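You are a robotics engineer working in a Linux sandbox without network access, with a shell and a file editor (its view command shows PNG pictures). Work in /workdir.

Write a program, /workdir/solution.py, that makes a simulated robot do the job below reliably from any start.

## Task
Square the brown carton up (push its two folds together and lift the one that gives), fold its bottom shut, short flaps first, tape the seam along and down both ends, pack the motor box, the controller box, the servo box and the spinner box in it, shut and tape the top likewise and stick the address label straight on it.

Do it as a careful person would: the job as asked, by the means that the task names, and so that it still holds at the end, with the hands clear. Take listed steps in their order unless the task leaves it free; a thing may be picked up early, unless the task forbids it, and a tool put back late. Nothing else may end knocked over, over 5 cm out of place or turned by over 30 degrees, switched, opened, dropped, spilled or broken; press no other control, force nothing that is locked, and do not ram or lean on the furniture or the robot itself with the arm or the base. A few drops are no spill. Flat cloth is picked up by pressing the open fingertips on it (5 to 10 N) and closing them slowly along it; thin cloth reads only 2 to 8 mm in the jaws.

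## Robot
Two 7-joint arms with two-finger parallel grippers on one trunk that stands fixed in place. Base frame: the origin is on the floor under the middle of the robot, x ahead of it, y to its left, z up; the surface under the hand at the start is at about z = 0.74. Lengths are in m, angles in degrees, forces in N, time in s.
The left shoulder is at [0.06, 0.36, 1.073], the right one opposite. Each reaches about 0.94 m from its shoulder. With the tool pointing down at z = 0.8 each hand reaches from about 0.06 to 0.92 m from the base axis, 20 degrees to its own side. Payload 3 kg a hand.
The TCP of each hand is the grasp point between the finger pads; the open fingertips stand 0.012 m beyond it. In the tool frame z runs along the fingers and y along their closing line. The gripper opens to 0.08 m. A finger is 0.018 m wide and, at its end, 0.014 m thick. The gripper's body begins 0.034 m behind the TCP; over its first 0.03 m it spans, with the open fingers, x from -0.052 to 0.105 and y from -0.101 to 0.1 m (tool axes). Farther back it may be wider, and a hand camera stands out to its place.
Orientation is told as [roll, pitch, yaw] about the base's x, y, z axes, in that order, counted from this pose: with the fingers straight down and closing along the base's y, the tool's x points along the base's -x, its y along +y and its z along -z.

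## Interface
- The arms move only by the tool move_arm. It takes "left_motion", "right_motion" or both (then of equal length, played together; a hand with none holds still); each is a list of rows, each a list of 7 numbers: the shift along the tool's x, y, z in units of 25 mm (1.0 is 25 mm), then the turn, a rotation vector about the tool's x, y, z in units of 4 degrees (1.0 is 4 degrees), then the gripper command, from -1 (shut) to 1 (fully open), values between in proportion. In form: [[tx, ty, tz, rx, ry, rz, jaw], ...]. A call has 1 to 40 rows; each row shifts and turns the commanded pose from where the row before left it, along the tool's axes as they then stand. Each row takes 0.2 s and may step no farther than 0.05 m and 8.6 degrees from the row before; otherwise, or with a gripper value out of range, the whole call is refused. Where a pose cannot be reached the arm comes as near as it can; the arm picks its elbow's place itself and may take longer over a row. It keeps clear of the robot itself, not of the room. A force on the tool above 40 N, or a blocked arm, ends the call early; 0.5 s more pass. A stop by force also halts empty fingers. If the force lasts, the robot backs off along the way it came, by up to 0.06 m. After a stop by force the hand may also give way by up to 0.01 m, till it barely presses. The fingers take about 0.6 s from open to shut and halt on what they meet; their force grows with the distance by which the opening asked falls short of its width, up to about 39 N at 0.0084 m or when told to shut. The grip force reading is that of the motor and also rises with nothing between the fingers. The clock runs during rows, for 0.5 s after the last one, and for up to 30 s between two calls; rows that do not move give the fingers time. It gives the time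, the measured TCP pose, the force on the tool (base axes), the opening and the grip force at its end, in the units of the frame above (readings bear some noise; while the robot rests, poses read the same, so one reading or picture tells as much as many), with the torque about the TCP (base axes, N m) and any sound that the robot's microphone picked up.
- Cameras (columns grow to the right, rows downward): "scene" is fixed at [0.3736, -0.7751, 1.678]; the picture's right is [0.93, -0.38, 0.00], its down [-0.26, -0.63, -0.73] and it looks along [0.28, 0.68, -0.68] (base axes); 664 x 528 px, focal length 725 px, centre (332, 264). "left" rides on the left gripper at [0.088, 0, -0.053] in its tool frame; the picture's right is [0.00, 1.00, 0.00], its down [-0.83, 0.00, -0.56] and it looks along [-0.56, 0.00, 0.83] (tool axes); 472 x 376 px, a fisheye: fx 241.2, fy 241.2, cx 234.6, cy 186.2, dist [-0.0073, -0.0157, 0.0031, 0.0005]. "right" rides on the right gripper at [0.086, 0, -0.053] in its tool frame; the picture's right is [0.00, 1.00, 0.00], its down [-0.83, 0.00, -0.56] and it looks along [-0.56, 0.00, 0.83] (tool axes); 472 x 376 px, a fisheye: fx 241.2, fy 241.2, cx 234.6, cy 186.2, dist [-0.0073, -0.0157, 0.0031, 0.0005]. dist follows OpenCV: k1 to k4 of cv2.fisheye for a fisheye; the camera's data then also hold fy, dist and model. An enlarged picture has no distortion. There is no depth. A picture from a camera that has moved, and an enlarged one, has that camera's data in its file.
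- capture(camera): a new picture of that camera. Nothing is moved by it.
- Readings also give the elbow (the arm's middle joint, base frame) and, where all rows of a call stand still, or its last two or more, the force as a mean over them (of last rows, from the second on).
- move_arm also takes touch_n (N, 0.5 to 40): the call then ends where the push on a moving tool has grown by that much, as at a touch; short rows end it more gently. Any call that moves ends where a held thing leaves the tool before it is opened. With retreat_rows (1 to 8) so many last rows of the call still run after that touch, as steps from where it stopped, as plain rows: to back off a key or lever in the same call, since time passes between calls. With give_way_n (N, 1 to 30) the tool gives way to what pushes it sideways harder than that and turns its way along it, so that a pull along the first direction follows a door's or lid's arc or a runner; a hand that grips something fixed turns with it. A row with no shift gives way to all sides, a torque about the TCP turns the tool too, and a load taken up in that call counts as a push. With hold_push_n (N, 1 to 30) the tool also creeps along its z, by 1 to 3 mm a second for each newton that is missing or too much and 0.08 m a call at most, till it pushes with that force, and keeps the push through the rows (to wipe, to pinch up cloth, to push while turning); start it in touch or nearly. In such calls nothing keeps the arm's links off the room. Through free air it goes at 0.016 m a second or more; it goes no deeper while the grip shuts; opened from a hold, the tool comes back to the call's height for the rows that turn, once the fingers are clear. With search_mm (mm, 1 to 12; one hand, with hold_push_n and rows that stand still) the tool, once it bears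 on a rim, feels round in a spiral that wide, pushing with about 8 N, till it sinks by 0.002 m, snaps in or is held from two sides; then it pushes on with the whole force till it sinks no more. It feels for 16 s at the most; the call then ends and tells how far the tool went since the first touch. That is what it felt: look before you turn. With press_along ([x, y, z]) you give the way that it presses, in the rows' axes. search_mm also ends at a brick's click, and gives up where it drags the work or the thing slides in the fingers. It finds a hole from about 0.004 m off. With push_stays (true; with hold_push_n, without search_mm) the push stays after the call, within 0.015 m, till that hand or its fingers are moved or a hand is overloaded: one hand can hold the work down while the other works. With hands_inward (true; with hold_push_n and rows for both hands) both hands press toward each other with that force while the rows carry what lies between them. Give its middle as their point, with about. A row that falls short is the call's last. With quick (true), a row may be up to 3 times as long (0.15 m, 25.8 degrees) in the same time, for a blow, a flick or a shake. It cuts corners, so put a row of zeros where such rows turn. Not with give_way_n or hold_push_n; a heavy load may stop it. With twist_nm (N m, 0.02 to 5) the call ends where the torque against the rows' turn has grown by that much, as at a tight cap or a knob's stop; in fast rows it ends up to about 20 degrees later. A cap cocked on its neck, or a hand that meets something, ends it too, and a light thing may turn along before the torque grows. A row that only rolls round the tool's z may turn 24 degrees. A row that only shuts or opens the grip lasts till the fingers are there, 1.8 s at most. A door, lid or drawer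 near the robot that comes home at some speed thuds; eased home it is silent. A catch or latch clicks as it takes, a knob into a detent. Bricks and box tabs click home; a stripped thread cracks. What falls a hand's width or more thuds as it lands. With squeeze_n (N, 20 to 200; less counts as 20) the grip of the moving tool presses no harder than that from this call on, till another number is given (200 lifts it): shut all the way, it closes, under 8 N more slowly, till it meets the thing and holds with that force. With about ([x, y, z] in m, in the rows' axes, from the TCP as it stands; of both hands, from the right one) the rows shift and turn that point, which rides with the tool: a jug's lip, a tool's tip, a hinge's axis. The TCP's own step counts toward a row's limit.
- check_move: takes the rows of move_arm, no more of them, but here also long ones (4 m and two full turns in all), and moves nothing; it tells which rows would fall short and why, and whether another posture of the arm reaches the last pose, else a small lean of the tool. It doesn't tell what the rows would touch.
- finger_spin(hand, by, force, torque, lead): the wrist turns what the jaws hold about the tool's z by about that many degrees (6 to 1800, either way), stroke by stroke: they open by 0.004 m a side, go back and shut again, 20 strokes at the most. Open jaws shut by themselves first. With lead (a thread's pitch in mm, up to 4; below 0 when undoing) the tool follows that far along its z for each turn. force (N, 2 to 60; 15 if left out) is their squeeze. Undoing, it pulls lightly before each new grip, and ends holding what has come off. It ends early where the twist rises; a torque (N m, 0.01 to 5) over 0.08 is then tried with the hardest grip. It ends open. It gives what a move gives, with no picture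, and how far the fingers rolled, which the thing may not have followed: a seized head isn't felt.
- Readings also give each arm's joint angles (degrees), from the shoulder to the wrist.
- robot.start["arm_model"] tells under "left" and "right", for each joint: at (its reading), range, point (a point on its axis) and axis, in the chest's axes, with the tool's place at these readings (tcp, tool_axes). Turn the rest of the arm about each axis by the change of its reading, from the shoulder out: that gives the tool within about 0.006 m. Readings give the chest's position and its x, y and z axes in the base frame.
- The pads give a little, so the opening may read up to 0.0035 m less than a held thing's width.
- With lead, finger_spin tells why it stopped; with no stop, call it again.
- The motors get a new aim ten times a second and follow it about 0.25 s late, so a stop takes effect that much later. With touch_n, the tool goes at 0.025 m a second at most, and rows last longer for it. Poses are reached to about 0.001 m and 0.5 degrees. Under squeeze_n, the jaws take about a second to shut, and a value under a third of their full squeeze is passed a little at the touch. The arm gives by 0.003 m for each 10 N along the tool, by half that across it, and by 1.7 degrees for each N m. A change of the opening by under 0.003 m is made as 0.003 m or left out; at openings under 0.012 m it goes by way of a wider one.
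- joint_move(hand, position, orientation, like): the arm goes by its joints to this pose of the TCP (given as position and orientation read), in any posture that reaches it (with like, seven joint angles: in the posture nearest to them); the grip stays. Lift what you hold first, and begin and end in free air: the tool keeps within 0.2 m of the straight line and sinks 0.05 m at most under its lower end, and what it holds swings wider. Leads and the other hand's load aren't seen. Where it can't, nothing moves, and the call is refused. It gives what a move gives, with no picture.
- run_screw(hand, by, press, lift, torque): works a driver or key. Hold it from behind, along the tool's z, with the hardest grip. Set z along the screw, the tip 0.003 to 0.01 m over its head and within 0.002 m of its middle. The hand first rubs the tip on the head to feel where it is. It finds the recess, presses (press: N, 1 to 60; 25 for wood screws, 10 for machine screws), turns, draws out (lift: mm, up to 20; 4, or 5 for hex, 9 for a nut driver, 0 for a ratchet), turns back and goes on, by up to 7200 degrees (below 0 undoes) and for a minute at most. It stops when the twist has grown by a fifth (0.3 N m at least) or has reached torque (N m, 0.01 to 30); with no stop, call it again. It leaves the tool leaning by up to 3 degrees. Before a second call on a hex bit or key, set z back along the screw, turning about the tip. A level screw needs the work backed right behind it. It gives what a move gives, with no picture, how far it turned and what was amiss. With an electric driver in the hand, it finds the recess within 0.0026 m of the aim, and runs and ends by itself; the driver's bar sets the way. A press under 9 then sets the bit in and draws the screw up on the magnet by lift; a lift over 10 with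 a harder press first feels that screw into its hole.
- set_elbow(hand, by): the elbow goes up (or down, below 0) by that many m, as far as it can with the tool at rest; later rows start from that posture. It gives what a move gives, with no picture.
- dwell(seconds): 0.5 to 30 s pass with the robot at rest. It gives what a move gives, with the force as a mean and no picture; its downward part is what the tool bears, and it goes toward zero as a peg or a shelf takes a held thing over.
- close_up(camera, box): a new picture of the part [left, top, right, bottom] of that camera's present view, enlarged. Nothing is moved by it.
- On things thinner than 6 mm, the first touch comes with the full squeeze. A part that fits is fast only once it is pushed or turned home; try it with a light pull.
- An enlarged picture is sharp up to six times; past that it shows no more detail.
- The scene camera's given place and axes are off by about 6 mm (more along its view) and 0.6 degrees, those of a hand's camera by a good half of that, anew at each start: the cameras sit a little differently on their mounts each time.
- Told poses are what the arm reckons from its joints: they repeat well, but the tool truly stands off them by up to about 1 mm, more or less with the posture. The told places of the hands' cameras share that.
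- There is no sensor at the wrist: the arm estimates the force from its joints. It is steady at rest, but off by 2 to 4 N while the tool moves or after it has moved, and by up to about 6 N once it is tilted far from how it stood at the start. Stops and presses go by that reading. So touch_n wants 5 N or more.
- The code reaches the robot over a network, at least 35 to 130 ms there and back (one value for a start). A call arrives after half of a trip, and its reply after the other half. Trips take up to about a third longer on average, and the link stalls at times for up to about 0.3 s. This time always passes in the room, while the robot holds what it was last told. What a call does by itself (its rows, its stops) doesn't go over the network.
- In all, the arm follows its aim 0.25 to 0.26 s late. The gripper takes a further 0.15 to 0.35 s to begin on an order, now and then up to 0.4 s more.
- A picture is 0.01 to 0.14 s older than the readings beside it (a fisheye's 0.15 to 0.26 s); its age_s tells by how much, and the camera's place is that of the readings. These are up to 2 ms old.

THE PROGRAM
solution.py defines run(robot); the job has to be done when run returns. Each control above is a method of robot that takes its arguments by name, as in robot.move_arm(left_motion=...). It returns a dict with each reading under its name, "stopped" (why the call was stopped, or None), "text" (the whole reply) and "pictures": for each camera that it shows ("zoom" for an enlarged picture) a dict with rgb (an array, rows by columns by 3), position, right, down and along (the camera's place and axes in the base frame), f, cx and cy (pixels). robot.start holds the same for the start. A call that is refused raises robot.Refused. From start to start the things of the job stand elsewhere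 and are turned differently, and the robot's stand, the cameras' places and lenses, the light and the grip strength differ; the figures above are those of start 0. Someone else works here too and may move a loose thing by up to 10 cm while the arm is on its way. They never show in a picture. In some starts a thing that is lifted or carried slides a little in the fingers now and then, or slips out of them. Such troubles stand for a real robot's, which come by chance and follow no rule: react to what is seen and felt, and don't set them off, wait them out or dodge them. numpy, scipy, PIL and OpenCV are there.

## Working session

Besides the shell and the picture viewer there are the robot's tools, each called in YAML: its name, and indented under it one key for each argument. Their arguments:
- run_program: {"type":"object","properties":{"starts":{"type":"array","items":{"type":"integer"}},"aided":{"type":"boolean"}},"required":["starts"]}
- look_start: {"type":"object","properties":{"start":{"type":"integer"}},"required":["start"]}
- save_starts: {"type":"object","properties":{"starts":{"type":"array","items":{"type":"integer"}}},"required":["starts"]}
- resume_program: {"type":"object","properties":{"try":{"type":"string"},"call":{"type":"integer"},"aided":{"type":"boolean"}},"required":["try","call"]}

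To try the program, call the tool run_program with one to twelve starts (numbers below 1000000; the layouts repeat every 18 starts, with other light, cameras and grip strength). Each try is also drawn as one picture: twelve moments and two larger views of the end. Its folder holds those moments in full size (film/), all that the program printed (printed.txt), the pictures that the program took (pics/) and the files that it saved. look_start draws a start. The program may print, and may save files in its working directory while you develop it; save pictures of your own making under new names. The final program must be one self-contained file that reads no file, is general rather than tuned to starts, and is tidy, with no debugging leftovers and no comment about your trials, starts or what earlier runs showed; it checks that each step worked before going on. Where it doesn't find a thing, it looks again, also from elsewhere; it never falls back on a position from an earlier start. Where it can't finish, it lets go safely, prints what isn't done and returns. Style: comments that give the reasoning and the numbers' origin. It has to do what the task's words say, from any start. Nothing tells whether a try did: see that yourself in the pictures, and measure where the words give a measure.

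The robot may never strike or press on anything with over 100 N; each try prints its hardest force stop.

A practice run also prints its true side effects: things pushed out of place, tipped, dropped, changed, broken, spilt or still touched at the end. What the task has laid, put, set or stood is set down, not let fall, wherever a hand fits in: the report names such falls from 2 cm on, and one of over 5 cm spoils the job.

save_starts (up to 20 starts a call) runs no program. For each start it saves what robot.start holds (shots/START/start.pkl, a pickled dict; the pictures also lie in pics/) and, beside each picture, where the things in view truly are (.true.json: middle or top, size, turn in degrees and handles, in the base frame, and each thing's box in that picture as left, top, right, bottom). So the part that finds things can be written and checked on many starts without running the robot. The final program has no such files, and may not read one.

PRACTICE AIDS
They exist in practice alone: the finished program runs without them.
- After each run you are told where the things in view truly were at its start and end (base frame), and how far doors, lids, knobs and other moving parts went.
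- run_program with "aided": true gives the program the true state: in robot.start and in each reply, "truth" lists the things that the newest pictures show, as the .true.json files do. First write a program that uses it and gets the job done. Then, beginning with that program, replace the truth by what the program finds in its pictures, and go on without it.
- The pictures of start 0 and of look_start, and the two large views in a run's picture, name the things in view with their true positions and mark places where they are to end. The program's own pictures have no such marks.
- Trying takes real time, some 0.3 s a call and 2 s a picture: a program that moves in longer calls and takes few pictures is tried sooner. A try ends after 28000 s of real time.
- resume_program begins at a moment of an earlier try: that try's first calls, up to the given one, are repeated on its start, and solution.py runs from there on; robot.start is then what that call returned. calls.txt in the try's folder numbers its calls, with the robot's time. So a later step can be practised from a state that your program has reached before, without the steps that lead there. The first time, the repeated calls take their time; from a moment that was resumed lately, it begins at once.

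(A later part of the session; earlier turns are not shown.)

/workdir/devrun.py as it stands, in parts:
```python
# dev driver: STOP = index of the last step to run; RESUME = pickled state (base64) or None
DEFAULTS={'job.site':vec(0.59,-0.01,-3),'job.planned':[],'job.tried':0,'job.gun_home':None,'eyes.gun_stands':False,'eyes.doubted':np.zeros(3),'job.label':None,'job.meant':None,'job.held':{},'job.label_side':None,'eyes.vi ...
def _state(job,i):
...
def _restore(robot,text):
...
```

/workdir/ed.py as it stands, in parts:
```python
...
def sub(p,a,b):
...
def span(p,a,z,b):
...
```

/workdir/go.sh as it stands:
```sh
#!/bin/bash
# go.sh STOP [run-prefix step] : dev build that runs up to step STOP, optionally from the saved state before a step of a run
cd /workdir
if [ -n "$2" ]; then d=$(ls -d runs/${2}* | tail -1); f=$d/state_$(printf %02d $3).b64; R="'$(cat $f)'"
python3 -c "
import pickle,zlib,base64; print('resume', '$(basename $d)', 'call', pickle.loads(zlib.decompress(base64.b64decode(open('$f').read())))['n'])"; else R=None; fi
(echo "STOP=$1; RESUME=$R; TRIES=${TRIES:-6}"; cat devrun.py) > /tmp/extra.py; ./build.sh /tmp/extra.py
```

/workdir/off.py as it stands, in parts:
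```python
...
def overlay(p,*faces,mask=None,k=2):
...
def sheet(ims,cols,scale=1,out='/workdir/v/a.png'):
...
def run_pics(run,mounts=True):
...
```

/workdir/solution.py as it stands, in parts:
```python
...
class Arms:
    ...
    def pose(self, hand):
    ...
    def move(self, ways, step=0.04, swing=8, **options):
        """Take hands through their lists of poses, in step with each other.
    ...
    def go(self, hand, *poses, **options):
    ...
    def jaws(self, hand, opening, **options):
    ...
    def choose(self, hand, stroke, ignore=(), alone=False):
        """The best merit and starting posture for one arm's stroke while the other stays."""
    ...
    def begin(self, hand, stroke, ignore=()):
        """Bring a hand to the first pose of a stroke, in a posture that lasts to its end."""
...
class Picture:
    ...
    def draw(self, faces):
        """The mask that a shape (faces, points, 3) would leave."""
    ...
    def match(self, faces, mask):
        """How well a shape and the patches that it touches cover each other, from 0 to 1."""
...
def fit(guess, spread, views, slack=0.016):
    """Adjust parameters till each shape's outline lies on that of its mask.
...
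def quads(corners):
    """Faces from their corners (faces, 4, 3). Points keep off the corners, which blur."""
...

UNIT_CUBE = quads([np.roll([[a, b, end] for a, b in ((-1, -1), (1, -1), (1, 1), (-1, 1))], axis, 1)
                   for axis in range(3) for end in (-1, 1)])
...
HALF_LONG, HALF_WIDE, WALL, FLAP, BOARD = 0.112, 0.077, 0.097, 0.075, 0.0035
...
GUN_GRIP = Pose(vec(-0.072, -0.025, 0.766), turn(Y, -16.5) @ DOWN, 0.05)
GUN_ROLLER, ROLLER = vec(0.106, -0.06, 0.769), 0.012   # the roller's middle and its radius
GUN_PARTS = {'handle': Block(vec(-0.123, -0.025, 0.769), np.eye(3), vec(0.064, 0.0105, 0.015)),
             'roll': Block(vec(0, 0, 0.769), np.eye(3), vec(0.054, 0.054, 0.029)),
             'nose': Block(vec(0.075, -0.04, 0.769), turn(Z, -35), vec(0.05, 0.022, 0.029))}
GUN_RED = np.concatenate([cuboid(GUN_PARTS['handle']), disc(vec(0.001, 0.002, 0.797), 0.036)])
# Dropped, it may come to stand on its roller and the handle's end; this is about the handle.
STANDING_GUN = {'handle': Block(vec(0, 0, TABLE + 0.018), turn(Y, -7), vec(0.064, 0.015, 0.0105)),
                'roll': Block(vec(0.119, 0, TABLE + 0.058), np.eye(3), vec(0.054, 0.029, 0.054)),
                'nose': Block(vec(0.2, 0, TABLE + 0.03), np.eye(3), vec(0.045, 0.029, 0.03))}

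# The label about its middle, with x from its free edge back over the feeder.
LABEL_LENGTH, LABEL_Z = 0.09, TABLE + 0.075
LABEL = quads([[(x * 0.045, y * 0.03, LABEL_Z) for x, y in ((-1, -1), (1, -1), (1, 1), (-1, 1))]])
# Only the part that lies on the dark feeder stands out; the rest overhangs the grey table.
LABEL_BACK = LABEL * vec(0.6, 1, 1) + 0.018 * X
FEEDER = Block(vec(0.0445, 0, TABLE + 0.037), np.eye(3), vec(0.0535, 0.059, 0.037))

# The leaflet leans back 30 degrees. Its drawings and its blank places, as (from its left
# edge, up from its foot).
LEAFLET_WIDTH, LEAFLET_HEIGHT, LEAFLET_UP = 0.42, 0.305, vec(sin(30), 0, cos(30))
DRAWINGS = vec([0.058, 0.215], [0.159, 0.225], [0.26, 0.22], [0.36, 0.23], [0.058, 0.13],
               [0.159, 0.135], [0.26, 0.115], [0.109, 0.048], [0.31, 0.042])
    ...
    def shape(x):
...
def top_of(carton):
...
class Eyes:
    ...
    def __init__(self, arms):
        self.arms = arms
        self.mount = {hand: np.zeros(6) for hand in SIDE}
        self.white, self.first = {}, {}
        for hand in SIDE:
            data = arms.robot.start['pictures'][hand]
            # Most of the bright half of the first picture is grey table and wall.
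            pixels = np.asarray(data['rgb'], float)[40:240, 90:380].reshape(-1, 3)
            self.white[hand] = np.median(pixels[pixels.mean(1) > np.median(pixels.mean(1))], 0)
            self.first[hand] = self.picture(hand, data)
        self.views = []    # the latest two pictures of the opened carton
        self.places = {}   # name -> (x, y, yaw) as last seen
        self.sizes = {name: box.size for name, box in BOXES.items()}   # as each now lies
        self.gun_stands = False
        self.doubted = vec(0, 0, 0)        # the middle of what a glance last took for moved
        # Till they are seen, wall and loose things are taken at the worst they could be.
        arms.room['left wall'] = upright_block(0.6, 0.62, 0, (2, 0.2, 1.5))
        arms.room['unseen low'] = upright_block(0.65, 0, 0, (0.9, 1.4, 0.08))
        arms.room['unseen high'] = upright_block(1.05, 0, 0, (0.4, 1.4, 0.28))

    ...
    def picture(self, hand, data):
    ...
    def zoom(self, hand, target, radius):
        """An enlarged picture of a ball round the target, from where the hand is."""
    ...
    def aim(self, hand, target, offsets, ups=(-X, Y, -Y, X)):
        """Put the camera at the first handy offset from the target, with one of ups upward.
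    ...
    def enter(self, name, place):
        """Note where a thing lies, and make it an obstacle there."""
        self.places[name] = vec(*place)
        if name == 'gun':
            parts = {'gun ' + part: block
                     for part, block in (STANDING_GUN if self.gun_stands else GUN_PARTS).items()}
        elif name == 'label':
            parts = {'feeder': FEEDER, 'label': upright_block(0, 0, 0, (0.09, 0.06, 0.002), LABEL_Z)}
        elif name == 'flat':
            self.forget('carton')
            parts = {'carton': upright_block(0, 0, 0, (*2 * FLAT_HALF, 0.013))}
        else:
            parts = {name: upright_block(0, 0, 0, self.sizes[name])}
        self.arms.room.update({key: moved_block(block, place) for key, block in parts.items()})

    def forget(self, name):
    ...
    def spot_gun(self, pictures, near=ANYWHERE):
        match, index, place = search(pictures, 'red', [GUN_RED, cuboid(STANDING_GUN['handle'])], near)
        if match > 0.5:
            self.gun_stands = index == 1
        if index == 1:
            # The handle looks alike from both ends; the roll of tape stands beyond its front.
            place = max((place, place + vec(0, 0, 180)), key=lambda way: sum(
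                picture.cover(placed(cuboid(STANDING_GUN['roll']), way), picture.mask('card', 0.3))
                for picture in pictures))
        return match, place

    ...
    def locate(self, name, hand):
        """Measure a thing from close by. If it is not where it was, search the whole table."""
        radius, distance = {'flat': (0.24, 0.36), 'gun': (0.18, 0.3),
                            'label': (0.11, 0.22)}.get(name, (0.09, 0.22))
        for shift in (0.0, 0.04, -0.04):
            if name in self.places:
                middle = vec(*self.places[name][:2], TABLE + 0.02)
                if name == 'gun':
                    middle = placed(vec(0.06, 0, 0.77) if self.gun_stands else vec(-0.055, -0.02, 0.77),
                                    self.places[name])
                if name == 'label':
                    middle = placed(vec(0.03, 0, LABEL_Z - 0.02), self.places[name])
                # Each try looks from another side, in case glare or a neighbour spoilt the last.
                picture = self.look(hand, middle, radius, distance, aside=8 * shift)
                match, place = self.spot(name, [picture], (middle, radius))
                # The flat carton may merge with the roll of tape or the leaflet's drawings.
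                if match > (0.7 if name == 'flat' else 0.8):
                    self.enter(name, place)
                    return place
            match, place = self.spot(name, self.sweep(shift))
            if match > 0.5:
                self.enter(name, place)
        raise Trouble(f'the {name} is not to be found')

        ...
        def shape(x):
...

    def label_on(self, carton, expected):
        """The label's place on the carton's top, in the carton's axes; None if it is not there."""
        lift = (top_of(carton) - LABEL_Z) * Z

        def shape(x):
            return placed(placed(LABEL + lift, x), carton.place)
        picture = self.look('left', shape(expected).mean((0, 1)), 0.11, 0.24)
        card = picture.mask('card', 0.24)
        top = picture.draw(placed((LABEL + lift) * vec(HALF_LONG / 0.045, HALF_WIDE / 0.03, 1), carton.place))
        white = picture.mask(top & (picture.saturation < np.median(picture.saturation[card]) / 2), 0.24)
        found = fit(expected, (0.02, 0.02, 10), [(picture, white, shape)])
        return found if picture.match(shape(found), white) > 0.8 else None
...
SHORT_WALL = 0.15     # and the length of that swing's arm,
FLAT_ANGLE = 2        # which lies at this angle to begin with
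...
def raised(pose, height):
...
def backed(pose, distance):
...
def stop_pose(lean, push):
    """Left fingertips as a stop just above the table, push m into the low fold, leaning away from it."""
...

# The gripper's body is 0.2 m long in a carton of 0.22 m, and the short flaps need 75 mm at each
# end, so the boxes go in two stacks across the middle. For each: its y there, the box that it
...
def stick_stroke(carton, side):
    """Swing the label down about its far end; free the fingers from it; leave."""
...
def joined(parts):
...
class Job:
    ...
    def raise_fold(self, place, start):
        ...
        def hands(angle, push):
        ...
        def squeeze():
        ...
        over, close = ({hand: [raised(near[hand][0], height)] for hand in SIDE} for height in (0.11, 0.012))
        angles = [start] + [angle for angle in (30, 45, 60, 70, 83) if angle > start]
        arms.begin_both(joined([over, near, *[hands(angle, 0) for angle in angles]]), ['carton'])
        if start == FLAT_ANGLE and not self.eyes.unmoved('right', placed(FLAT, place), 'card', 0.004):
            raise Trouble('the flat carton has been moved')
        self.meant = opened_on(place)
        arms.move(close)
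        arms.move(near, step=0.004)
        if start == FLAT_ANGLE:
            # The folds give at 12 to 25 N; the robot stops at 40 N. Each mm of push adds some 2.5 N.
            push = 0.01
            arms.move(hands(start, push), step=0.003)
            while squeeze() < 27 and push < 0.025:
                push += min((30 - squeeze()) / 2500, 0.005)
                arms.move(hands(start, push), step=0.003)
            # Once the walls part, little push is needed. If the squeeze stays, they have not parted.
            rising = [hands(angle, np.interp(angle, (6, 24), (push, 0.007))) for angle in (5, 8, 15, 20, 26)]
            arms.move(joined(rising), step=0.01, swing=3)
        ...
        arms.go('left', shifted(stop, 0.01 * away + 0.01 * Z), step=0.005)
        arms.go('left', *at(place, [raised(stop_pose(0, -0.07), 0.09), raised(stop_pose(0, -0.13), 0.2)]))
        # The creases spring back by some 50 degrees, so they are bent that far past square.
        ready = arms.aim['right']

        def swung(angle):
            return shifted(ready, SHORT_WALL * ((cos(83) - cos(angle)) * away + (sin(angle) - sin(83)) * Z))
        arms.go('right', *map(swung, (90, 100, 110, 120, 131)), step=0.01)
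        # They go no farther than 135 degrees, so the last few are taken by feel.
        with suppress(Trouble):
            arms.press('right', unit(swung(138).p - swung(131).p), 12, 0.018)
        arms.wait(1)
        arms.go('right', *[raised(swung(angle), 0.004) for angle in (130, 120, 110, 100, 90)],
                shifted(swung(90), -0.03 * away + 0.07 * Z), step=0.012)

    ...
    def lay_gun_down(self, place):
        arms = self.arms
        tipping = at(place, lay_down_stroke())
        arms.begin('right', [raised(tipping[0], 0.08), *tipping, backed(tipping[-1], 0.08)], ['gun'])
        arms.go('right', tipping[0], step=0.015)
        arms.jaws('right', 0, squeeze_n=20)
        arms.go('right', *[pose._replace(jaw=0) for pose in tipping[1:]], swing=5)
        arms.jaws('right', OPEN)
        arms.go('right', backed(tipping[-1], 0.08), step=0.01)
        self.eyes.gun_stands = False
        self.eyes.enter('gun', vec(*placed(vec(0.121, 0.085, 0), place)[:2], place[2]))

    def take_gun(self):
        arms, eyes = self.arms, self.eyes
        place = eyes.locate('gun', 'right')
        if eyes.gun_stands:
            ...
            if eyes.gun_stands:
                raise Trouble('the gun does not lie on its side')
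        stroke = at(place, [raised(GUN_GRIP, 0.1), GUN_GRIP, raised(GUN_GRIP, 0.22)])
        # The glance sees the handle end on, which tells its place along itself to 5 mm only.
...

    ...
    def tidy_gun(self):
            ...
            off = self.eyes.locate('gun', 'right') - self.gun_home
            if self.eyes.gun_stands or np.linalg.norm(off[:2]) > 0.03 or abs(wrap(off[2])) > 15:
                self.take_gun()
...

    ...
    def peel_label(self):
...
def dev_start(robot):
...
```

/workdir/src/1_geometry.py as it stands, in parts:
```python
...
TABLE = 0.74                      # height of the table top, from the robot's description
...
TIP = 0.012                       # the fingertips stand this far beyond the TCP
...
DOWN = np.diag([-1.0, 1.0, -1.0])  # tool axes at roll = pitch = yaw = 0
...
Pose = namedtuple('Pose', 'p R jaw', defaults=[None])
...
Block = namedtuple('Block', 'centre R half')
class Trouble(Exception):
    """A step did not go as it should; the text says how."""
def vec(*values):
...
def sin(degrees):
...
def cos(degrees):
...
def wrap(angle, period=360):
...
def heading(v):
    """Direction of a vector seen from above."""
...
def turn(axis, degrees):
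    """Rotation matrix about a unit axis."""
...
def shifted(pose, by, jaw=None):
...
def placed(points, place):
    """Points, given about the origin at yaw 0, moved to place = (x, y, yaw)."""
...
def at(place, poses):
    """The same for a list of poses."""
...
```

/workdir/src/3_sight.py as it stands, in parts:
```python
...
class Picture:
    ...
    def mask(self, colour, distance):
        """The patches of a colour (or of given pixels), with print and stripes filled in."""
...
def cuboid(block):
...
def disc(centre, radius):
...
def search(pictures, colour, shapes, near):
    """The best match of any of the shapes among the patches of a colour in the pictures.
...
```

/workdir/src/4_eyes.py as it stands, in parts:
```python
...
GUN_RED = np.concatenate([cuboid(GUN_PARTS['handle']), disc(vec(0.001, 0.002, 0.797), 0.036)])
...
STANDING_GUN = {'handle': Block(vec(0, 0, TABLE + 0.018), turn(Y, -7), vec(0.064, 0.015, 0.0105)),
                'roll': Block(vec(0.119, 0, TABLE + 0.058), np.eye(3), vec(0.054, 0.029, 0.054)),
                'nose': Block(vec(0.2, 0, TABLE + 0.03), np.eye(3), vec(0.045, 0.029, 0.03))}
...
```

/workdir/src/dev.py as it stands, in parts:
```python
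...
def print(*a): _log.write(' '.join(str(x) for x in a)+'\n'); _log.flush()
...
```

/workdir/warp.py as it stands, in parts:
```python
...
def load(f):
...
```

View /workdir/v/a.png

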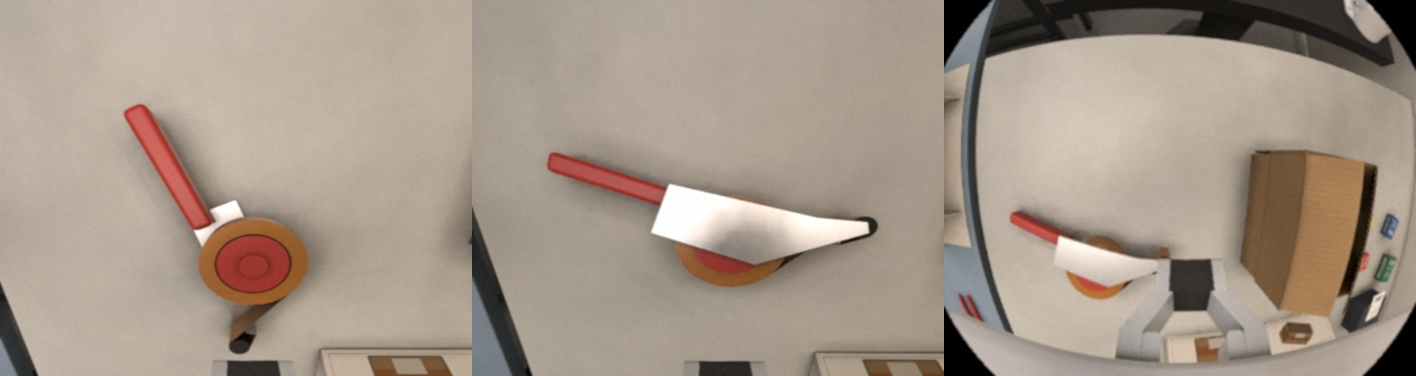

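```bash
cd /workdir; cat src/2_arms.py
```

```text
# ======================================================================================
# The arms
# ======================================================================================

# Joint ranges and link offsets, as robot.start["arm_model"] gives them. Each offset leads
# from a joint to the next (the last to the TCP), in the axes of the link between them.
RANGES = vec([-164, 164], [-99, 99], [-164, 164], [6, 174], [-164, 164], [-33, 179], [-209, 119])
LINKS = vec([0, 0, 0], [0, 0, 0.316], [0.0825, 0, 0], [-0.0825, 0, 0.384], [0, 0, 0],
            [-0.088, 0, 0.107], [0, 0, 0.1])
SHOULDERS = {hand: vec(0.06, 0.36 * side, 1.073) for hand, side in SIDE.items()}

# Spheres that cover the right arm's links, sized from its pictures: link, x, y, z, radius.
# The left arm is its mirror image. Link 7 stands for the tool frame. The first five, up to
# the elbow, are the upper arm.
LINK_SPHERES = vec(
    [1, 0, 0, 0.12, 0.065], [1, 0, 0, 0.21, 0.065], [2, 0.02, 0.02, -0.02, 0.07],
    [3, 0, 0.05, 0, 0.065], [3, 0, -0.05, 0, 0.065], [3, -0.06, -0.02, 0.05, 0.065],
    [3, -0.0825, 0, 0.12, 0.06], [4, 0, 0, -0.2, 0.06], [4, 0, 0.055, -0.14, 0.045],
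    [4, 0, 0.08, -0.07, 0.045], [4, 0, 0.075, 0, 0.06], [5, 0, -0.005, 0, 0.06],
    [5, -0.088, 0, 0.01, 0.055], [5, -0.07, 0, -0.035, 0.055], [7, 0, 0, -0.14, 0.048],
    [7, 0.045, 0.045, -0.128, 0.038])
UPPER_ARM = 5
# The same for the gripper's body, the block behind it and its camera (tool frame).
HAND_SPHERES = vec(
    *[[0, y, z, 0.023] for y in np.linspace(-0.08, 0.08, 7) for z in (-0.055, -0.086)],
    [-0.032, 0.012, -0.063, 0.023], [-0.032, -0.012, -0.063, 0.023],
    [0.052, 0, -0.078, 0.02], [0.092, 0, -0.066, 0.019])

FLIGHT_GAP = 0.025   # room kept in free flight: covers the spheres' and the sighting errors
STIFFNESS = 3000     # N/m of an arm along its tool, from the robot's description
LEVER = 0.3          # m that one radian counts as, where turns and shifts are weighed together


def hand_spheres(jaw):
    """x, y, z, radius of the spheres that cover a hand with this opening (tool frame)."""
    fingers = [[0, side * (jaw / 2 + out), z, radius] for side in (1, -1)
               for out, z, radius in ((0.007, 0.003, 0.009), (0.014, -0.02, 0.014))]
    return np.vstack([HAND_SPHERES, fingers])


def carried(spheres, pose):
    """Spheres given in a pose's own axes, in the base frame."""
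    return np.column_stack([pose.p + spheres[:, :3] @ pose.R.T, spheres[:, 3]])


def chain(hand, q):
    """Origins (n, 8, 3) and axes (n, 8, 3, 3) of the seven links and the tool, for postures q."""
    count = len(q)
    origins, axes = np.empty((count, 8, 3)), np.empty((count, 8, 3, 3))
    p, R = np.tile(SHOULDERS[hand], (count, 1)), np.tile(np.eye(3), (count, 1, 1))
    cosines, sines = cos(q)[..., None], sin(q)[..., None]
    for i in range(7):
        # Odd joints bend about y; even ones roll about z, in mirrored sense on the two arms.
        a, b, s = (2, 0, sines[:, i]) if i % 2 else (0, 1, -SIDE[hand] * sines[:, i])
        first, second = R[..., a].copy(), R[..., b].copy()
        R[..., a] = cosines[:, i] * first + s * second
        R[..., b] = cosines[:, i] * second - s * first
        origins[:, i], axes[:, i] = p, R
        p = p + R @ LINKS[i]
    origins[:, 7], axes[:, 7] = p, R
    return origins, axes


def jacobian(hand, origins, axes):
    joints = np.where((np.arange(7) % 2 == 1)[:, None], axes[:, :7, :, 1],
                      -SIDE[hand] * axes[:, :7, :, 2])
    shifts = np.cross(joints, origins[:, 7:] - origins[:, :7])
    return np.swapaxes(np.concatenate([shifts, LEVER * joints], -1), 1, 2)


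def pursue(hand, q, pose, rounds):
    """Move postures q to a pose by least joint motion, as the arm itself does along rows.

    Returns the new postures and by how much each misses the pose."""
    for i in range(rounds + 1):
        origins, axes = chain(hand, q)
        swing = Rotation.from_matrix(pose.R @ np.swapaxes(axes[:, 7], 1, 2)).as_rotvec()
        miss = np.hstack([pose.p - origins[:, 7], LEVER * swing])
        if i == rounds:
            return q, np.linalg.norm(miss, axis=1)
        J = jacobian(hand, origins, axes)
        Jt = np.swapaxes(J, 1, 2)
        dq = np.degrees(Jt @ np.linalg.solve(J @ Jt + 1e-4 * np.eye(6), miss[..., None]))[..., 0]
        q = np.clip(q + dq / np.maximum(1, np.abs(dq).max(1, keepdims=True) / 25), *RANGES.T)


class Arms:
    """Drives the two arms and keeps them off what is known of the room."""

    def __init__(self, robot):
        self.robot = robot
        self.reading = robot.start
        self.random = np.random.default_rng(0)
        # The robot keeps its commanded pose between calls, and with it any preload.
        self.aim = {hand: self.pose(hand)._replace(jaw=OPEN) for hand in SIDE}
        self.load = {hand: np.empty((0, 4)) for hand in SIDE}   # spheres of what a hand holds
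        self.room = {'table': Block(vec(0.7, 0, TABLE - 0.5), np.eye(3), vec(1, 1.5, 0.5)),
                     'mast': upright_block(-0.08, 0, 0, (0.16, 0.16, 1.2))}
        for hand, shoulder in SHOULDERS.items():
            self.room[hand + ' column'] = upright_block(*shoulder[:2], 0, (0.15, 0.15, 0.36))

    # ---- readings ----

    def pose(self, hand):
        R = Rotation.from_euler('xyz', self.reading[hand + '_orientation'], degrees=True)
        return Pose(vec(*self.reading[hand + '_position']), R.as_matrix() @ DOWN, self.width(hand))

    def width(self, hand):
        return self.reading[hand + '_gripper_width']

    def force(self, hand):
        return vec(*self.reading[hand + '_wrist_force'])

    def joints(self, hand):
        return vec(*self.reading[hand + '_joint angles'])

    def call(self, control, **arguments):
        reply = getattr(self.robot, control)(**arguments)
        if 'left_position' in reply:
            self.reading = reply
        return reply

    def wait(self, seconds):
        self.call('dwell', seconds=seconds)

    def settle(self, hand):
        """After a stop the robot's commanded pose is wherever the hand has come to be."""
        self.aim[hand] = self.pose(hand)._replace(jaw=self.aim[hand].jaw)

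    # ---- straight motion ----

    def move(self, ways, step=0.04, swing=8, **options):
        """Take hands through their lists of poses, in step with each other.

        step and swing bound a row of 0.2 s. Returns whether the touch asked for in the
        options ended the motion; any other stop raises Trouble."""
        rows = {hand: [self.aim[hand]] for hand in ways}
        for goals in zip(*ways.values()):
            count = max(steps_between(rows[hand][-1], goal, step, swing)
                        for hand, goal in zip(ways, goals))
            for hand, goal in zip(ways, goals):
                rows[hand] += between(rows[hand][-1], goal, count)
        for first in range(0, len(rows[hand]) - 1, 40):
            motions = {}
            for hand, poses in rows.items():
                part = poses[first:first + 41]
                motions[hand + '_motion'] = [
                    [*map(float, a.R.T @ (b.p - a.p) / 0.025),
                     *map(float, turn_between(a.R, b.R) / 4),
                     float(np.clip(2 * b.jaw / OPEN - 1, -1, 1))] for a, b in zip(part, part[1:])]
            try:
                reply = self.call('move_arm', **motions, **options)
            except self.robot.Refused as refusal:
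                raise Trouble(f'a motion was refused: {refusal}') from None
            why = reply['stopped'] or ('out of reach' in reply['text'] and 'out of reach')
            for hand, poses in rows.items():
                self.aim[hand] = poses[first:first + 41][-1]
                if why or 'hold_push_n' in options:
                    self.settle(hand)
            if why and 'touch_n' in options and 'changed by' in why:
                return True
            if why:
                raise Trouble(why)
        return False

    def go(self, hand, *poses, **options):
        return self.move({hand: poses}, **options)

    def nudge(self, hand, by, **options):
        return self.go(hand, shifted(self.aim[hand], by), **options)

    def jaws(self, hand, opening, **options):
        self.go(hand, self.aim[hand]._replace(jaw=opening), **options)

    def press(self, hand, way, force, reach):
        """Creep from free air along a unit vector, reach m at most, till the push is force.

        Single readings at rest are steadier than the robot's own touch stop, and gentler."""
        start, free = self.aim[hand].p, self.force(hand)
        while (missing := force - (free - self.force(hand)) @ way) > 1.5:
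            if (self.aim[hand].p - start) @ way > reach:
                raise Trouble(f'the {hand} hand feels nothing where it should press')
            self.nudge(hand, way * min(missing / STIFFNESS, 0.003))

    def rub(self, hand, by, step, way, force, free):
        """Shift a hand while the robot keeps it pressed along a unit vector.

        The robot goes by its own reading, so the error that it had in free air is added."""
        self.nudge(hand, by, step=step, hold_push_n=float(max(force - free @ way, 1)),
                   press_along=(way @ self.aim[hand].R).tolist())

    # ---- what a posture would touch ----

    def tool_spheres(self, hand, jaw=None):
        own = hand_spheres(self.width(hand) if jaw is None else jaw)
        return np.vstack([own, self.load[hand]])

    def body(self, hand, q):
        """Centres (n, spheres, 3) and radii of the links, then the hand, in postures q."""
        tool = self.tool_spheres(hand)
        links = np.r_[LINK_SPHERES[:, 0].astype(int), [7] * len(tool)]
        spheres = np.vstack([LINK_SPHERES[:, 1:] * vec(1, -SIDE[hand], 1, 1), tool])
        origins, axes = chain(hand, q)
        centres = origins[:, links] + np.einsum('nsij,sj->nsi', axes[:, links], spheres[:, :3])
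        return centres, spheres[:, 3]

    def blocks(self, ignore=()):
        return [block for name, block in self.room.items() if not name.startswith(tuple(ignore))]

    def own_gap(self, centres, radii):
        """Gap between the hand with its load and the same arm's upper part."""
        hand = len(LINK_SPHERES) - 2
        return sphere_gap(centres[:, :UPPER_ARM], radii[:UPPER_ARM], centres[:, hand:], radii[hand:])

    def flight_gap(self, hand, q):
        """Least gap of the whole arm, in each posture, to the room and to the other arm."""
        centres, radii = self.body(hand, q)
        other = self.body(OTHER[hand], self.joints(OTHER[hand])[None])
        return np.min([clearance(self.blocks(), centres[:, 2:], radii[2:]),
                       sphere_gap(centres, radii, *other) - 0.01,
                       self.own_gap(centres, radii)], axis=0)

    def swept(self, hand, poses):
        """The spheres (n, 4) of a hand and its load in all of these poses."""
        return np.vstack([carried(self.tool_spheres(hand, pose.jaw), pose) for pose in poses])

    def gap(self, spheres, ignore=()):
        """Least gap of spheres (n, 4) to the things not ignored."""
        return float(clearance(self.blocks(ignore), spheres[:, :3], spheres[:, 3]))

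    # ---- choosing postures ----

    def postures(self, hand, stroke, ignore=()):
        """Postures in which a stroke (a list of poses) can be begun, with a merit for each.

        Each is followed through the stroke as the arm would. Merit 1 means ample room to
        joint limits, singularities and obstacles; under 0, the stroke cannot be made.
        Returns merits (n) and the postures at the stroke's poses (n, poses, 7), best first."""
        reach = stroke[0].p - SHOULDERS[hand]
        natural = vec(-SIDE[hand] * heading(reach), 25, 0, 110, 0, 60, -45)
        seeds = natural + vec(70, 50, 90, 45, 135, 45, 150) * self.random.uniform(-1, 1, (120, 7))
        q, miss = pursue(hand, np.vstack([self.joints(hand), seeds]), stroke[0], 25)
        path, at_poses = [q[miss < 5e-4]], [0]
        for a, b in zip(stroke, stroke[1:]):
            for pose in between(a, b, steps_between(a, b, 0.04, 12)):
                if len(path[-1]):
                    q, miss = pursue(hand, path[-1], pose, 3)
                    path = [earlier[miss < 0.002] for earlier in path + [q]]
            at_poses.append(len(path) - 1)
        path = np.stack(path, 1)
        if not len(path):
            return np.empty(0), path
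        q = path.reshape(-1, 7)
        centres, radii = self.body(hand, q)
        links = slice(2, len(LINK_SPHERES))
        J = jacobian(hand, *chain(hand, q))
        margins = np.stack([
            (np.minimum(q - RANGES[:, 0], RANGES[:, 1] - q).min(1) - 1) / 14,
            (140 - q[:, 5]) / 15,     # bent back farther, the hand's camera meets the forearm
            np.sqrt(np.linalg.eigvalsh(J @ np.swapaxes(J, 1, 2))[:, 0].clip(0)) / 0.07,
            clearance(self.blocks(ignore), centres[:, links], radii[links]) / 0.04,
            self.own_gap(centres, radii) / 0.04], -1).reshape(len(path), -1, 5).min(1).clip(max=1)
        # Among equals, take what is near the present posture and keeps the elbow high.
        detour = np.abs(path[:, 0] - self.joints(hand)).mean(1) + np.abs(path[:, 0, 2]) / 3
        merits = margins.min(1) * (0.7 + 0.3 * margins.mean(1)) * np.exp(-detour / 600)
        order = np.argsort(-merits)
        return merits[order], path[order][:, at_poses]

    def apart(self, hand, paths, other_paths):
        """Least gap (n, m) between the arms for each pairing of their paths of postures."""
        def spheres(arm, q):
            moments = np.linspace(0, q.shape[1] - 1, 12).round().astype(int)
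            centres, radii = self.body(arm, q[:, moments].reshape(-1, 7))
            return centres.reshape(len(q), 12, -1, 3), radii
        (a, a_radii), (b, b_radii) = spheres(hand, paths), spheres(OTHER[hand], other_paths)
        return sphere_gap(a[:, None], a_radii, b[None], b_radii).min(-1)

    def choose(self, hand, stroke, ignore=(), alone=False):
        """The best merit and starting posture for one arm's stroke while the other stays."""
        merits, paths = self.postures(hand, stroke, ignore)
        if not len(merits):
            return -1.0, None
        if not alone:
            gaps = self.apart(hand, paths, self.joints(OTHER[hand])[None, None])[:, 0]
            merits = np.minimum(merits, (gaps - 0.01) / 0.05 + 0.01 * merits)
        return merits.max(), paths[merits.argmax(), 0]

    def begin(self, hand, stroke, ignore=()):
        """Bring a hand to the first pose of a stroke, in a posture that lasts to its end."""
        merit, q = self.choose(hand, stroke, ignore)
        if merit <= 0:
            raise Trouble(f'the {hand} arm has no posture for its next stroke')
        self.fly(hand, q)
        self.arrive({hand: stroke})

    def arrive(self, strokes):
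        """Make up the last millimetres after a flight, and give the fingers time to get there."""
        self.move({hand: [stroke[0]] * 3 for hand, stroke in strokes.items()})

    def choose_both(self, strokes, ignore=()):
        """The best merit and starting postures for strokes that the two arms make together."""
        found = [self.postures(hand, strokes[hand], ignore) for hand in SIDE]
        if not all(len(merits) for merits, _ in found):
            return -1.0, None
        (left_merits, left), (right_merits, right) = [(m[:24], p[:24]) for m, p in found]
        own = np.minimum.outer(left_merits, right_merits)
        merits = (np.minimum(own, (self.apart('left', left, right) + 0.005) / 0.06)
                  + 0.02 * own * np.add.outer(left_merits, right_merits).clip(0))
        i, j = np.unravel_index(merits.argmax(), merits.shape)
        return merits[i, j], {'left': left[i, 0], 'right': right[j, 0]}

    def begin_both(self, strokes, ignore=()):
        merit, goals = self.choose_both(strokes, ignore)
        if merit <= 0:
            raise Trouble('the arms have no postures for their next stroke')
        # The arm whose goal is freer goes first; the other makes way if it has to.
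        first = max(SIDE, key=lambda hand: self.flight_gap(hand, goals[hand][None])[0])
        if self.flight_gap(first, goals[first][None])[0] < 0.01:
            self.park(OTHER[first])
        for hand in (first, OTHER[first]):
            self.fly(hand, goals[hand])
        self.arrive(strokes)

    def park(self, hand):
        """High above the table's near corner, out of the other arm's way."""
        self.begin(hand, [Pose(vec(0.45, 0.33 * SIDE[hand], 1.1), DOWN)])

    # ---- free flight ----

    def route(self, hand, start, goal):
        """Postures joined by straight, free joint motions (two random trees, then shortcuts)."""
        ends = self.flight_gap(hand, np.array([start, goal]))

        def free(a, b):
            q = np.linspace(a, b, int(np.abs(b - a).max() / 2.5) + 2)
            # Close to an end that is itself tight, it is enough not to come any nearer.
            allowed = np.minimum(*[gap - 0.002 + 0.0006 * np.abs(q - end).max(1)
                                   for gap, end in zip(ends, (start, goal))])
            return (self.flight_gap(hand, q) > allowed.clip(max=FLIGHT_GAP)).all()

        if free(start, goal):
            return [start, goal]
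        trees = [[[start]], [[goal]]]     # each node is kept as its way from the root
        for attempt in range(2500):
            own, far = trees[attempt % 2], trees[1 - attempt % 2]
            target = start + (goal - start) * self.random.uniform()
            target = target + self.random.normal(0, 25 + attempt / 20, 7)
            target = np.clip(target, RANGES[:, 0] + 5, RANGES[:, 1] - 5)
            way = min(own, key=lambda nodes: np.abs(nodes[-1] - target).sum())
            stride = target - way[-1]
            node = way[-1] + stride * min(1, self.random.uniform(10, 45) / np.abs(stride).max())
            if not free(way[-1], node):
                continue
            own.append(way + [node])
            rest = min(far, key=lambda nodes: np.abs(nodes[-1] - node).sum())
            if free(node, rest[-1]):
                nodes = (own[-1] + rest[::-1])[::-1 if attempt % 2 else 1]
                short, i = [start], 0
                while i < len(nodes) - 1:
                    i = next(j for j in range(len(nodes) - 1, i, -1)
                             if j == i + 1 or free(nodes[i], nodes[j]))
                    short.append(nodes[i])
                return short
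        raise Trouble(f'the {hand} arm finds no free way')

    def fly(self, hand, goal):
        """Go to a posture by joint moves, each so short that the robot has no choice of path.

        Where the robot refuses one, the rest is planned anew, in shorter strides."""
        for stride in (50, 25, 12):
            nodes = self.route(hand, self.joints(hand), goal)
            with suppress(self.robot.Refused):
                for a, b in zip(nodes, nodes[1:]):
                    for q in np.linspace(a, b, int(np.ceil(np.abs(b - a).max() / stride)) + 1)[1:]:
                        self.take_posture(hand, q)
                return
        raise Trouble(f'the robot refuses the way of the {hand} arm')

    def take_posture(self, hand, q):
        origins, axes = chain(hand, q[None])
        angles = Rotation.from_matrix(axes[0, 7] @ DOWN).as_euler('xyz', degrees=True)
        reply = self.call('joint_move', hand=hand, position=origins[0, 7].tolist(),
                          orientation=angles.tolist(), like=q.tolist())
        self.settle(hand)
        if reply['stopped']:
            raise Trouble(reply['stopped'])
```

```bash
cd /workdir; cat ed.py; cat src/1_geometry.py | sed -n 1,135p | grep -n 'def \|^[A-Z_]* *=' | cut -c1-130; python3 - <<'E'
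from off import *
ims=[]
for run,ns in (('077_start9',(272,282)),('066_start8',None)):
    S=[s for s in run_pics(run) if s['hand']=='right' and 'red tape gun' in s['truth'] and s['truth']['red tape gun']['tilt']>170 and s['data'].get('model')!='fisheye']
    print(run,[s['n'] for s in S][:6])
    for s in S[:2]:
        t=s['truth']['red tape gun']; p=s['pic']
        H=Block(vec(0,0,0.769),np.eye(3),vec(0.052,0.0105,0.015))
        m,_,x=search([p],'red',[cuboid(H)],(vec(*t['centre']),0.3))
        m2=search([p],'red',[cuboid(STANDING_GUN['handle'])],(vec(*t['centre']),0.3))[0]
        m3=search([p],'red',[GUN_RED],(vec(*t['centre']),0.3))[0]
        x=vec(*x[:2],t['yaw']+wrap(x[2]-t['yaw'],180))
        print(round(m,2),round(m2,2),round(m3,2),x,t['centre'],t['yaw'],(vec(*t['centre'])-vec(*x[:2],0))@turn(Z,x[2]))
        ims.append(overlay(p,placed(cuboid(H),x),placed(disc(vec(0.135,-0.025,0.79),0.054),x),placed(disc(vec(0.241,0.035,0.79),0.012),x),mask=p.mask('red',0.3),k=1))
sheet(ims,4,0.85)
E
```

```text
A,S,E,K,J=['/workdir/src/'+n for n in ('2_arms.py','3_sight.py','4_eyes.py','5_strokes.py','6_job.py')]
G='/workdir/src/1_geometry.py'
def sub(p,a,b):
    s=open(p).read(); assert s.count(a)==1,(p,a,s.count(a)); open(p,'w').write(s.replace(a,b))
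def span(p,a,z,b):
    "replace from the start of a up to (not including) z"
    s=open(p).read(); assert s.count(a)==1,(p,a,s.count(a)); i=s.index(a); j=s.index(z,i+1); open(p,'w').write(s[:i]+b+s[j:])
19:TABLE = 0.74                      # height of the table top, from the robot's description
20:SIDE = {'left': 1, 'right': -1}   # sign of y on each hand's own side
21:OTHER = {'left': 'right', 'right': 'left'}
22:OPEN = 0.08                       # the gripper's full opening
23:TIP = 0.012                       # the fingertips stand this far beyond the TCP
24:HALF_FINGER = 0.009               # half a finger's width
25:DOWN = np.diag([-1.0, 1.0, -1.0])  # tool axes at roll = pitch = yaw = 0
37:def vec(*values):
41:def unit(v):
45:def sin(degrees):
49:def cos(degrees):
53:def wrap(angle, period=360):
57:def heading(v):
62:def turn(axis, degrees):
68:def frame(z, x):
75:def turn_between(a, b):
80:def shifted(pose, by, jaw=None):
84:def placed(points, place):
89:def at(place, poses):
94:def steps_between(a, b, step, swing):
100:def between(a, b, count):
109:def upright_block(x, y, yaw, size, foot=TABLE):
115:def distance_to(block, points):
121:def clearance(blocks, centres, radii):
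129:def sphere_gap(a, a_radii, b, b_radii):
077_start9 [276, 289, 301, 321, 334, 346]
0.88 0.6 0.23 [ 0.6228 -0.4669 69.4167] [0.674, -0.383, 0.767] 70.0 [ 0.0965 -0.0184  0.767 ]
0.87 0.68 0.29 [ 0.626  -0.4614 69.4861] [0.674, -0.383, 0.767] 70.0 [ 0.0902 -0.0175  0.767 ]
066_start8 [639, 651, 663]
0.78 0.61 0.28 [ 0.5192 -0.4082 16.2641] [0.611, -0.4, 0.767] 17.0 [ 0.0904 -0.0179  0.767 ]
0.86 0.69 0.33 [ 0.5173 -0.4126 17.8405] [0.611, -0.4, 0.767] 17.0 [ 0.093  -0.0167  0.767 ]
```

View /workdir/v/a.png

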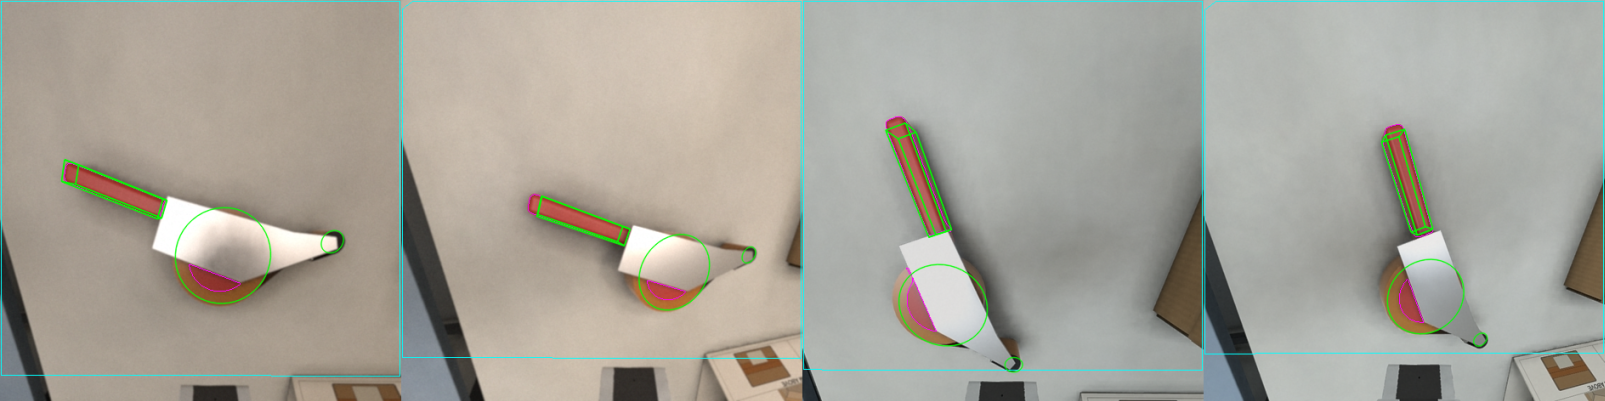

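```bash
cd /workdir; python3 - <<'E'
from ed import *
# ---- gun attitudes
span(E,"GUN_RED = np.concatenate([cuboid(GUN_PARTS['handle'])","\n# The label about its middle",'''GUN_RED = np.concatenate([cuboid(GUN_PARTS['handle']), disc(vec(0.001, 0.002, 0.797), 0.036)])
# Dropped, it may come to stand on its roller and the handle's end, or land on its other side,
# where a plate hides all but a sliver of the red hub. Both are given about the handle's middle.
STANDING_GUN = {'handle': Block(vec(0, 0, TABLE + 0.018), turn(Y, -7), vec(0.064, 0.015, 0.0105)),
                'roll': Block(vec(0.119, 0, TABLE + 0.058), np.eye(3), vec(0.054, 0.029, 0.054)),
                'nose': Block(vec(0.2, 0, TABLE + 0.03), np.eye(3), vec(0.045, 0.029, 0.03))}
FLIPPED_GUN = {'handle': Block(vec(0, 0, 0.767), np.eye(3), vec(0.058, 0.0105, 0.015)),
               'roll': Block(vec(0.129, -0.025, 0.769), np.eye(3), vec(0.054, 0.054, 0.029)),
               'nose': Block(vec(0.204, 0.015, 0.769), turn(Z, 35), vec(0.05, 0.022, 0.029))}
FLIPPED_RED = np.concatenate([cuboid(FLIPPED_GUN['handle']),
                              np.minimum(disc(vec(0.129, -0.025, 0.79), 0.036), vec(1, -0.044, 1))])
# For each way that it may lie: its red parts, its blocks, and the point to aim a camera at.
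Attitude = namedtuple('Attitude', 'red parts middle')
GUN = {'lying': Attitude(GUN_RED, GUN_PARTS, vec(-0.055, -0.02, 0.77)),
       'standing': Attitude(cuboid(STANDING_GUN['handle']), STANDING_GUN, vec(0.06, 0, 0.77)),
       'flipped': Attitude(FLIPPED_RED, FLIPPED_GUN, vec(0.06, -0.005, 0.77))}
''')
sub(E,"        self.gun_stands = False\n","        self.gun = 'lying'                 # its attitude\n")
sub(E,'''            parts = {'gun ' + part: block
                     for part, block in (STANDING_GUN if self.gun_stands else GUN_PARTS).items()}
''','''            parts = {'gun ' + part: block for part, block in GUN[self.gun].parts.items()}
''')
span(E,"        match, index, place = search(pictures, 'red', [GUN_RED","            # The handle looks alike",'''        match, index, place = search(pictures, 'red', [attitude.red for attitude in GUN.values()], near)
        if match > 0.5:
            self.gun = list(GUN)[index]
        if match > 0.5 and self.gun == 'standing':
''')
span(E,"                    middle = placed(vec(0.06, 0, 0.77) if self.gun_stands","                if name == 'label':","                    middle = placed(GUN[self.gun].middle, self.places[name])\n")
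sub(K,'''# The gripper's body is 0.2 m long''','''def flip_strokes(way_round):
    """Lift a flipped gun by its handle's end till it hangs; lay it down on its other side.

    Held lightly, it swings in the jaws to within some 12 degrees of plumb. The hand's lean puts
    that rest on the right side, and the handle then comes down in an arc about the nose."""
    grip = Pose(vec(-0.043, 0, 0.767), turn(Z, way_round) @ DOWN, 0.0)
    length, half, nose = 0.29, 0.027, GUN_ROLLER[0] + ROLLER
    arc = [Pose(vec(nose - length * sin(angle) + half * cos(angle), GUN_GRIP.p[1],
                    TABLE + 0.002 + length * cos(angle) + half * sin(angle)),
                turn(Y, -30) @ turn(Z, 180) @ grip.R, 0.0) for angle in (5, 14, 22, *range(30, 91, 10))]
    return [grip, raised(grip, 0.21), raised(grip, 0.29)], [raised(arc[0], 0.025), *arc[1:]]


# The gripper's body is 0.2 m long''')
span(J,"        self.eyes.gun_stands = False\n","        stroke = at(place, [raised(GUN_GRIP, 0.1)",'''        self.eyes.gun = 'lying'
        self.eyes.enter('gun', vec(*placed(vec(0.121, 0.085, 0), place)[:2], place[2]))

    def flip_gun(self, place):
        arms, options = self.arms, []
        # Its own place is known to be free; 8 cm nearer, the arm also reaches above the nose.
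        goal = (place if self.gun_home is None else self.gun_home) - 0.08 * X
        for way_round, way_on in product((0, 180), repeat=2):
            up, down = map(at, (place, goal), flip_strokes(way_round))
            # The hand may take either way round to its new heading.
            halfway = Pose((up[-1].p + down[0].p) / 2,
                           turn(Z, wrap(goal[2] - place[2] + 180) / 2 + way_on) @ up[0].R, 0.0)
            stroke = [raised(up[0], 0.1)._replace(jaw=0.05), *up, halfway, *down]
            options.append((arms.choose('right', stroke, ['gun'])[0], stroke))
        stroke = max(options, key=lambda option: option[0])[1]
        arms.begin('right', stroke, ['gun'])
        arms.go('right', stroke[1]._replace(jaw=0.05), step=0.01)
        arms.jaws('right', 0, squeeze_n=20)
        arms.go('right', stroke[2], step=0.012)
        arms.go('right', stroke[3], step=0.005)
        arms.go('right', *stroke[4:], step=0.008, swing=4)
        arms.jaws('right', 0.05)
        arms.go('right', backed(arms.aim['right'], 0.1), step=0.02)
        self.eyes.gun = 'lying'
        self.eyes.enter('gun', goal)

    def take_gun(self):
        arms, eyes = self.arms, self.eyes
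        place = eyes.locate('gun', 'right')
        if eyes.gun != 'lying':
            {'standing': self.lay_gun_down, 'flipped': self.flip_gun}[eyes.gun](place)
            place = eyes.locate('gun', 'right')
            if eyes.gun != 'lying':
                raise Trouble('the gun does not lie right way up')
''')
sub(J,"if self.eyes.gun_stands or np","if self.eyes.gun != 'lying' or np")
# ---- squaring
span(J,"        if start == FLAT_ANGLE:\n            # The folds give","        # They go no farther than 135",'''        light = 0.007   # the push that keeps the fingers on the folds once the walls have parted
        if start == FLAT_ANGLE:
            # The folds give at 12 to 25 N; the robot stops at 40 N. Each mm of push adds some 2.5 N.
            push = 0.01
            arms.move(hands(start, push), step=0.003)
            while squeeze() < 27 and push < 0.025:
                push += min((30 - squeeze()) / 2500, 0.005)
                arms.move(hands(start, push), step=0.003)
            # Easing off by 8 mm halves the squeeze, unless the carton is being lifted still flat.
            full, light = squeeze(), push - 0.008
            rising = [hands(angle, np.interp(angle, (6, 24), (push, light))) for angle in (5, 8, 15, 20, 26)]
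            arms.move(joined(rising), step=0.01, swing=3)
            print('squeeze', squeeze(), full, push)
            if squeeze() > 0.68 * full:
                arms.move(joined([*rising[::-1], hands(start, push), near]), step=0.006)
                self.meant = None
                raise Trouble('the folds do not give')
            angles = angles[1:]
        arms.move(joined([hands(angle, light) for angle in angles]), step=0.01, swing=3)
        stop, ready = arms.aim['left'], arms.aim['right']
        away = turn(Z, place[2]) @ -X

        def swung(angle):
            return shifted(ready, SHORT_WALL * ((cos(83) - cos(angle)) * away + (sin(angle) - sin(83)) * Z))
        # The stop gives way at half the pace till the walls lean past upright. From there on the
        # right hand's weight on the fold holds the carton, where before it would squeeze it away.
        arms.move({'right': [swung(95)], 'left': [shifted(stop, 0.017 * away + 0.002 * Z)]}, step=0.005)
        arms.go('left', shifted(stop, 0.03 * away + 0.03 * Z), shifted(stop, 0.05 * away + 0.08 * Z),
                *at(place, [raised(stop_pose(0, -0.15), 0.2)]), step=0.02)
        # The creases spring back by some 50 degrees, so they are bent that far past square.
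        arms.go('right', *map(swung, (100, 110, 120, 131)), step=0.01)
''')
# ---- label
sub(E,'''    def label_on(self, carton, expected):''','''    def fit_label(self, picture, carton, shape, guess, spread):
        """Fit the label as a white patch before the carton's top; None if it is not there."""
        top = picture.draw(placed(quads([[(x * HALF_LONG, y * HALF_WIDE, top_of(carton)) for x, y in CORNERS]]),
                                  carton.place))
        brown = np.median(picture.saturation[top & picture.mask('card', 0.24)])
        white = picture.mask(top & picture.seen & (picture.saturation < brown / 2)
                             & (picture.value > 0.5), 0.24)
        found = fit(guess, spread, [(picture, white, shape)])
        return found if picture.match(shape(found), white) > 0.8 else None

    def label_on(self, carton, expected):''')
sub(E,"LABEL = quads([[(x * 0.045, y * 0.03, LABEL_Z) for x, y in ((-1, -1), (1, -1), (1, 1), (-1, 1))]])","LABEL = quads([[(x * 0.045, y * 0.03, LABEL_Z) for x, y in CORNERS]])")
sub(S,"UNIT_CUBE = quads([np.roll([[a, b, end] for a, b in ((-1, -1), (1, -1), (1, 1), (-1, 1))], axis, 1)","CORNERS = ((-1, -1), (1, -1), (1, 1), (-1, 1))\nUNIT_CUBE = quads([np.roll([[a, b, end] for a, b in CORNERS], axis, 1)")
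E
sed -i "s/'eyes.gun_stands':False/'eyes.gun':'lying'/" devrun.py; grep -n "gun_stands" src/* *.py | grep -v solution.py | cut -c1-100; sed -n 60,108p src/1_geometry.py
cat > /tmp/x.py <<'E'
_run=run
def run(robot):
    job,first=_restore(robot,RESUME); dev_start(robot); arms,eyes=job.arms,job.eyes
    job.peel_label()
    down,free=stick_stroke(job.carton,job.label_side)
    hanging = vec([0, 0, -0.02], [0, 0, -0.05]) + TIP * down[0].R[:, 2]
    arms.load['left'] = np.column_stack([hanging @ down[0].R, [0.035, 0.035]])
    eyes.forget('label'); arms.begin('left', down + free, ['carton'])
    arms.go('left', raised(down[1],0.01), step=0.02)
    print('L',arms.pose('left'))
    c=job.carton; out=turn(Z,c.place[2])@X; t=arms.aim['left'].p+0.04*arms.aim['left'].R[:,2]
    for aside,far,high in ((0,0.16,0.2),(-15,0.16,0.2),(0,0.12,0.22),(0,0.19,0.17)):
        try:
            eyes.aim('right',t,[turn(Z,-aside)@out*far+high*Z]); eyes.zoom('right',t,0.08)
        except Trouble as e: print('T',e)
    pickle.dump((tuple(arms.pose('left')),tuple(c),job.label_side),open('lab.pkl','wb'))
E
./go.sh 20 077_start12 18; cat /tmp/x.py >> solution.py
```

```text
def turn(axis, degrees):
    """Rotation matrix about a unit axis."""
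    k = np.array([[0, -axis[2], axis[1]], [axis[2], 0, -axis[0]], [-axis[1], axis[0], 0]])
    return np.eye(3) + sin(degrees) * k + (1 - cos(degrees)) * k @ k


def frame(z, x):
    """Axes with the given z, and an x as near to the given one as that allows."""
    z = unit(z)
    x = unit(x - z * (z @ x))
    return np.column_stack([x, np.cross(z, x), z])


def turn_between(a, b):
    """Rotation vector in degrees, in a's own axes, that takes axes a to axes b."""
    return Rotation.from_matrix(a.T @ b).as_rotvec(degrees=True)


def shifted(pose, by, jaw=None):
    return Pose(pose.p + by, pose.R, pose.jaw if jaw is None else jaw)


def placed(points, place):
    """Points, given about the origin at yaw 0, moved to place = (x, y, yaw)."""
    return points @ turn(Z, place[2]).T + vec(place[0], place[1], 0)


def at(place, poses):
    """The same for a list of poses."""
    return [Pose(placed(pose.p, place), turn(Z, place[2]) @ pose.R, pose.jaw) for pose in poses]


def steps_between(a, b, step, swing):
    """How many rows it takes from pose a to pose b with no row over step m or swing degrees."""
    need = max(np.linalg.norm(b.p - a.p) / step, np.linalg.norm(turn_between(a.R, b.R)) / swing)
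    return max(1, int(np.ceil(need - 1e-6)))


def between(a, b, count):
    """count evenly spaced poses after a, ending at b."""
    swing = turn_between(a.R, b.R)
    jaw = a.jaw if b.jaw is None else b.jaw
    return [Pose(a.p + (b.p - a.p) * t,
                 a.R @ Rotation.from_rotvec(swing * t, degrees=True).as_matrix(), jaw)
            for t in np.arange(1, count + 1) / count]


resume 077_start12 call 637
```

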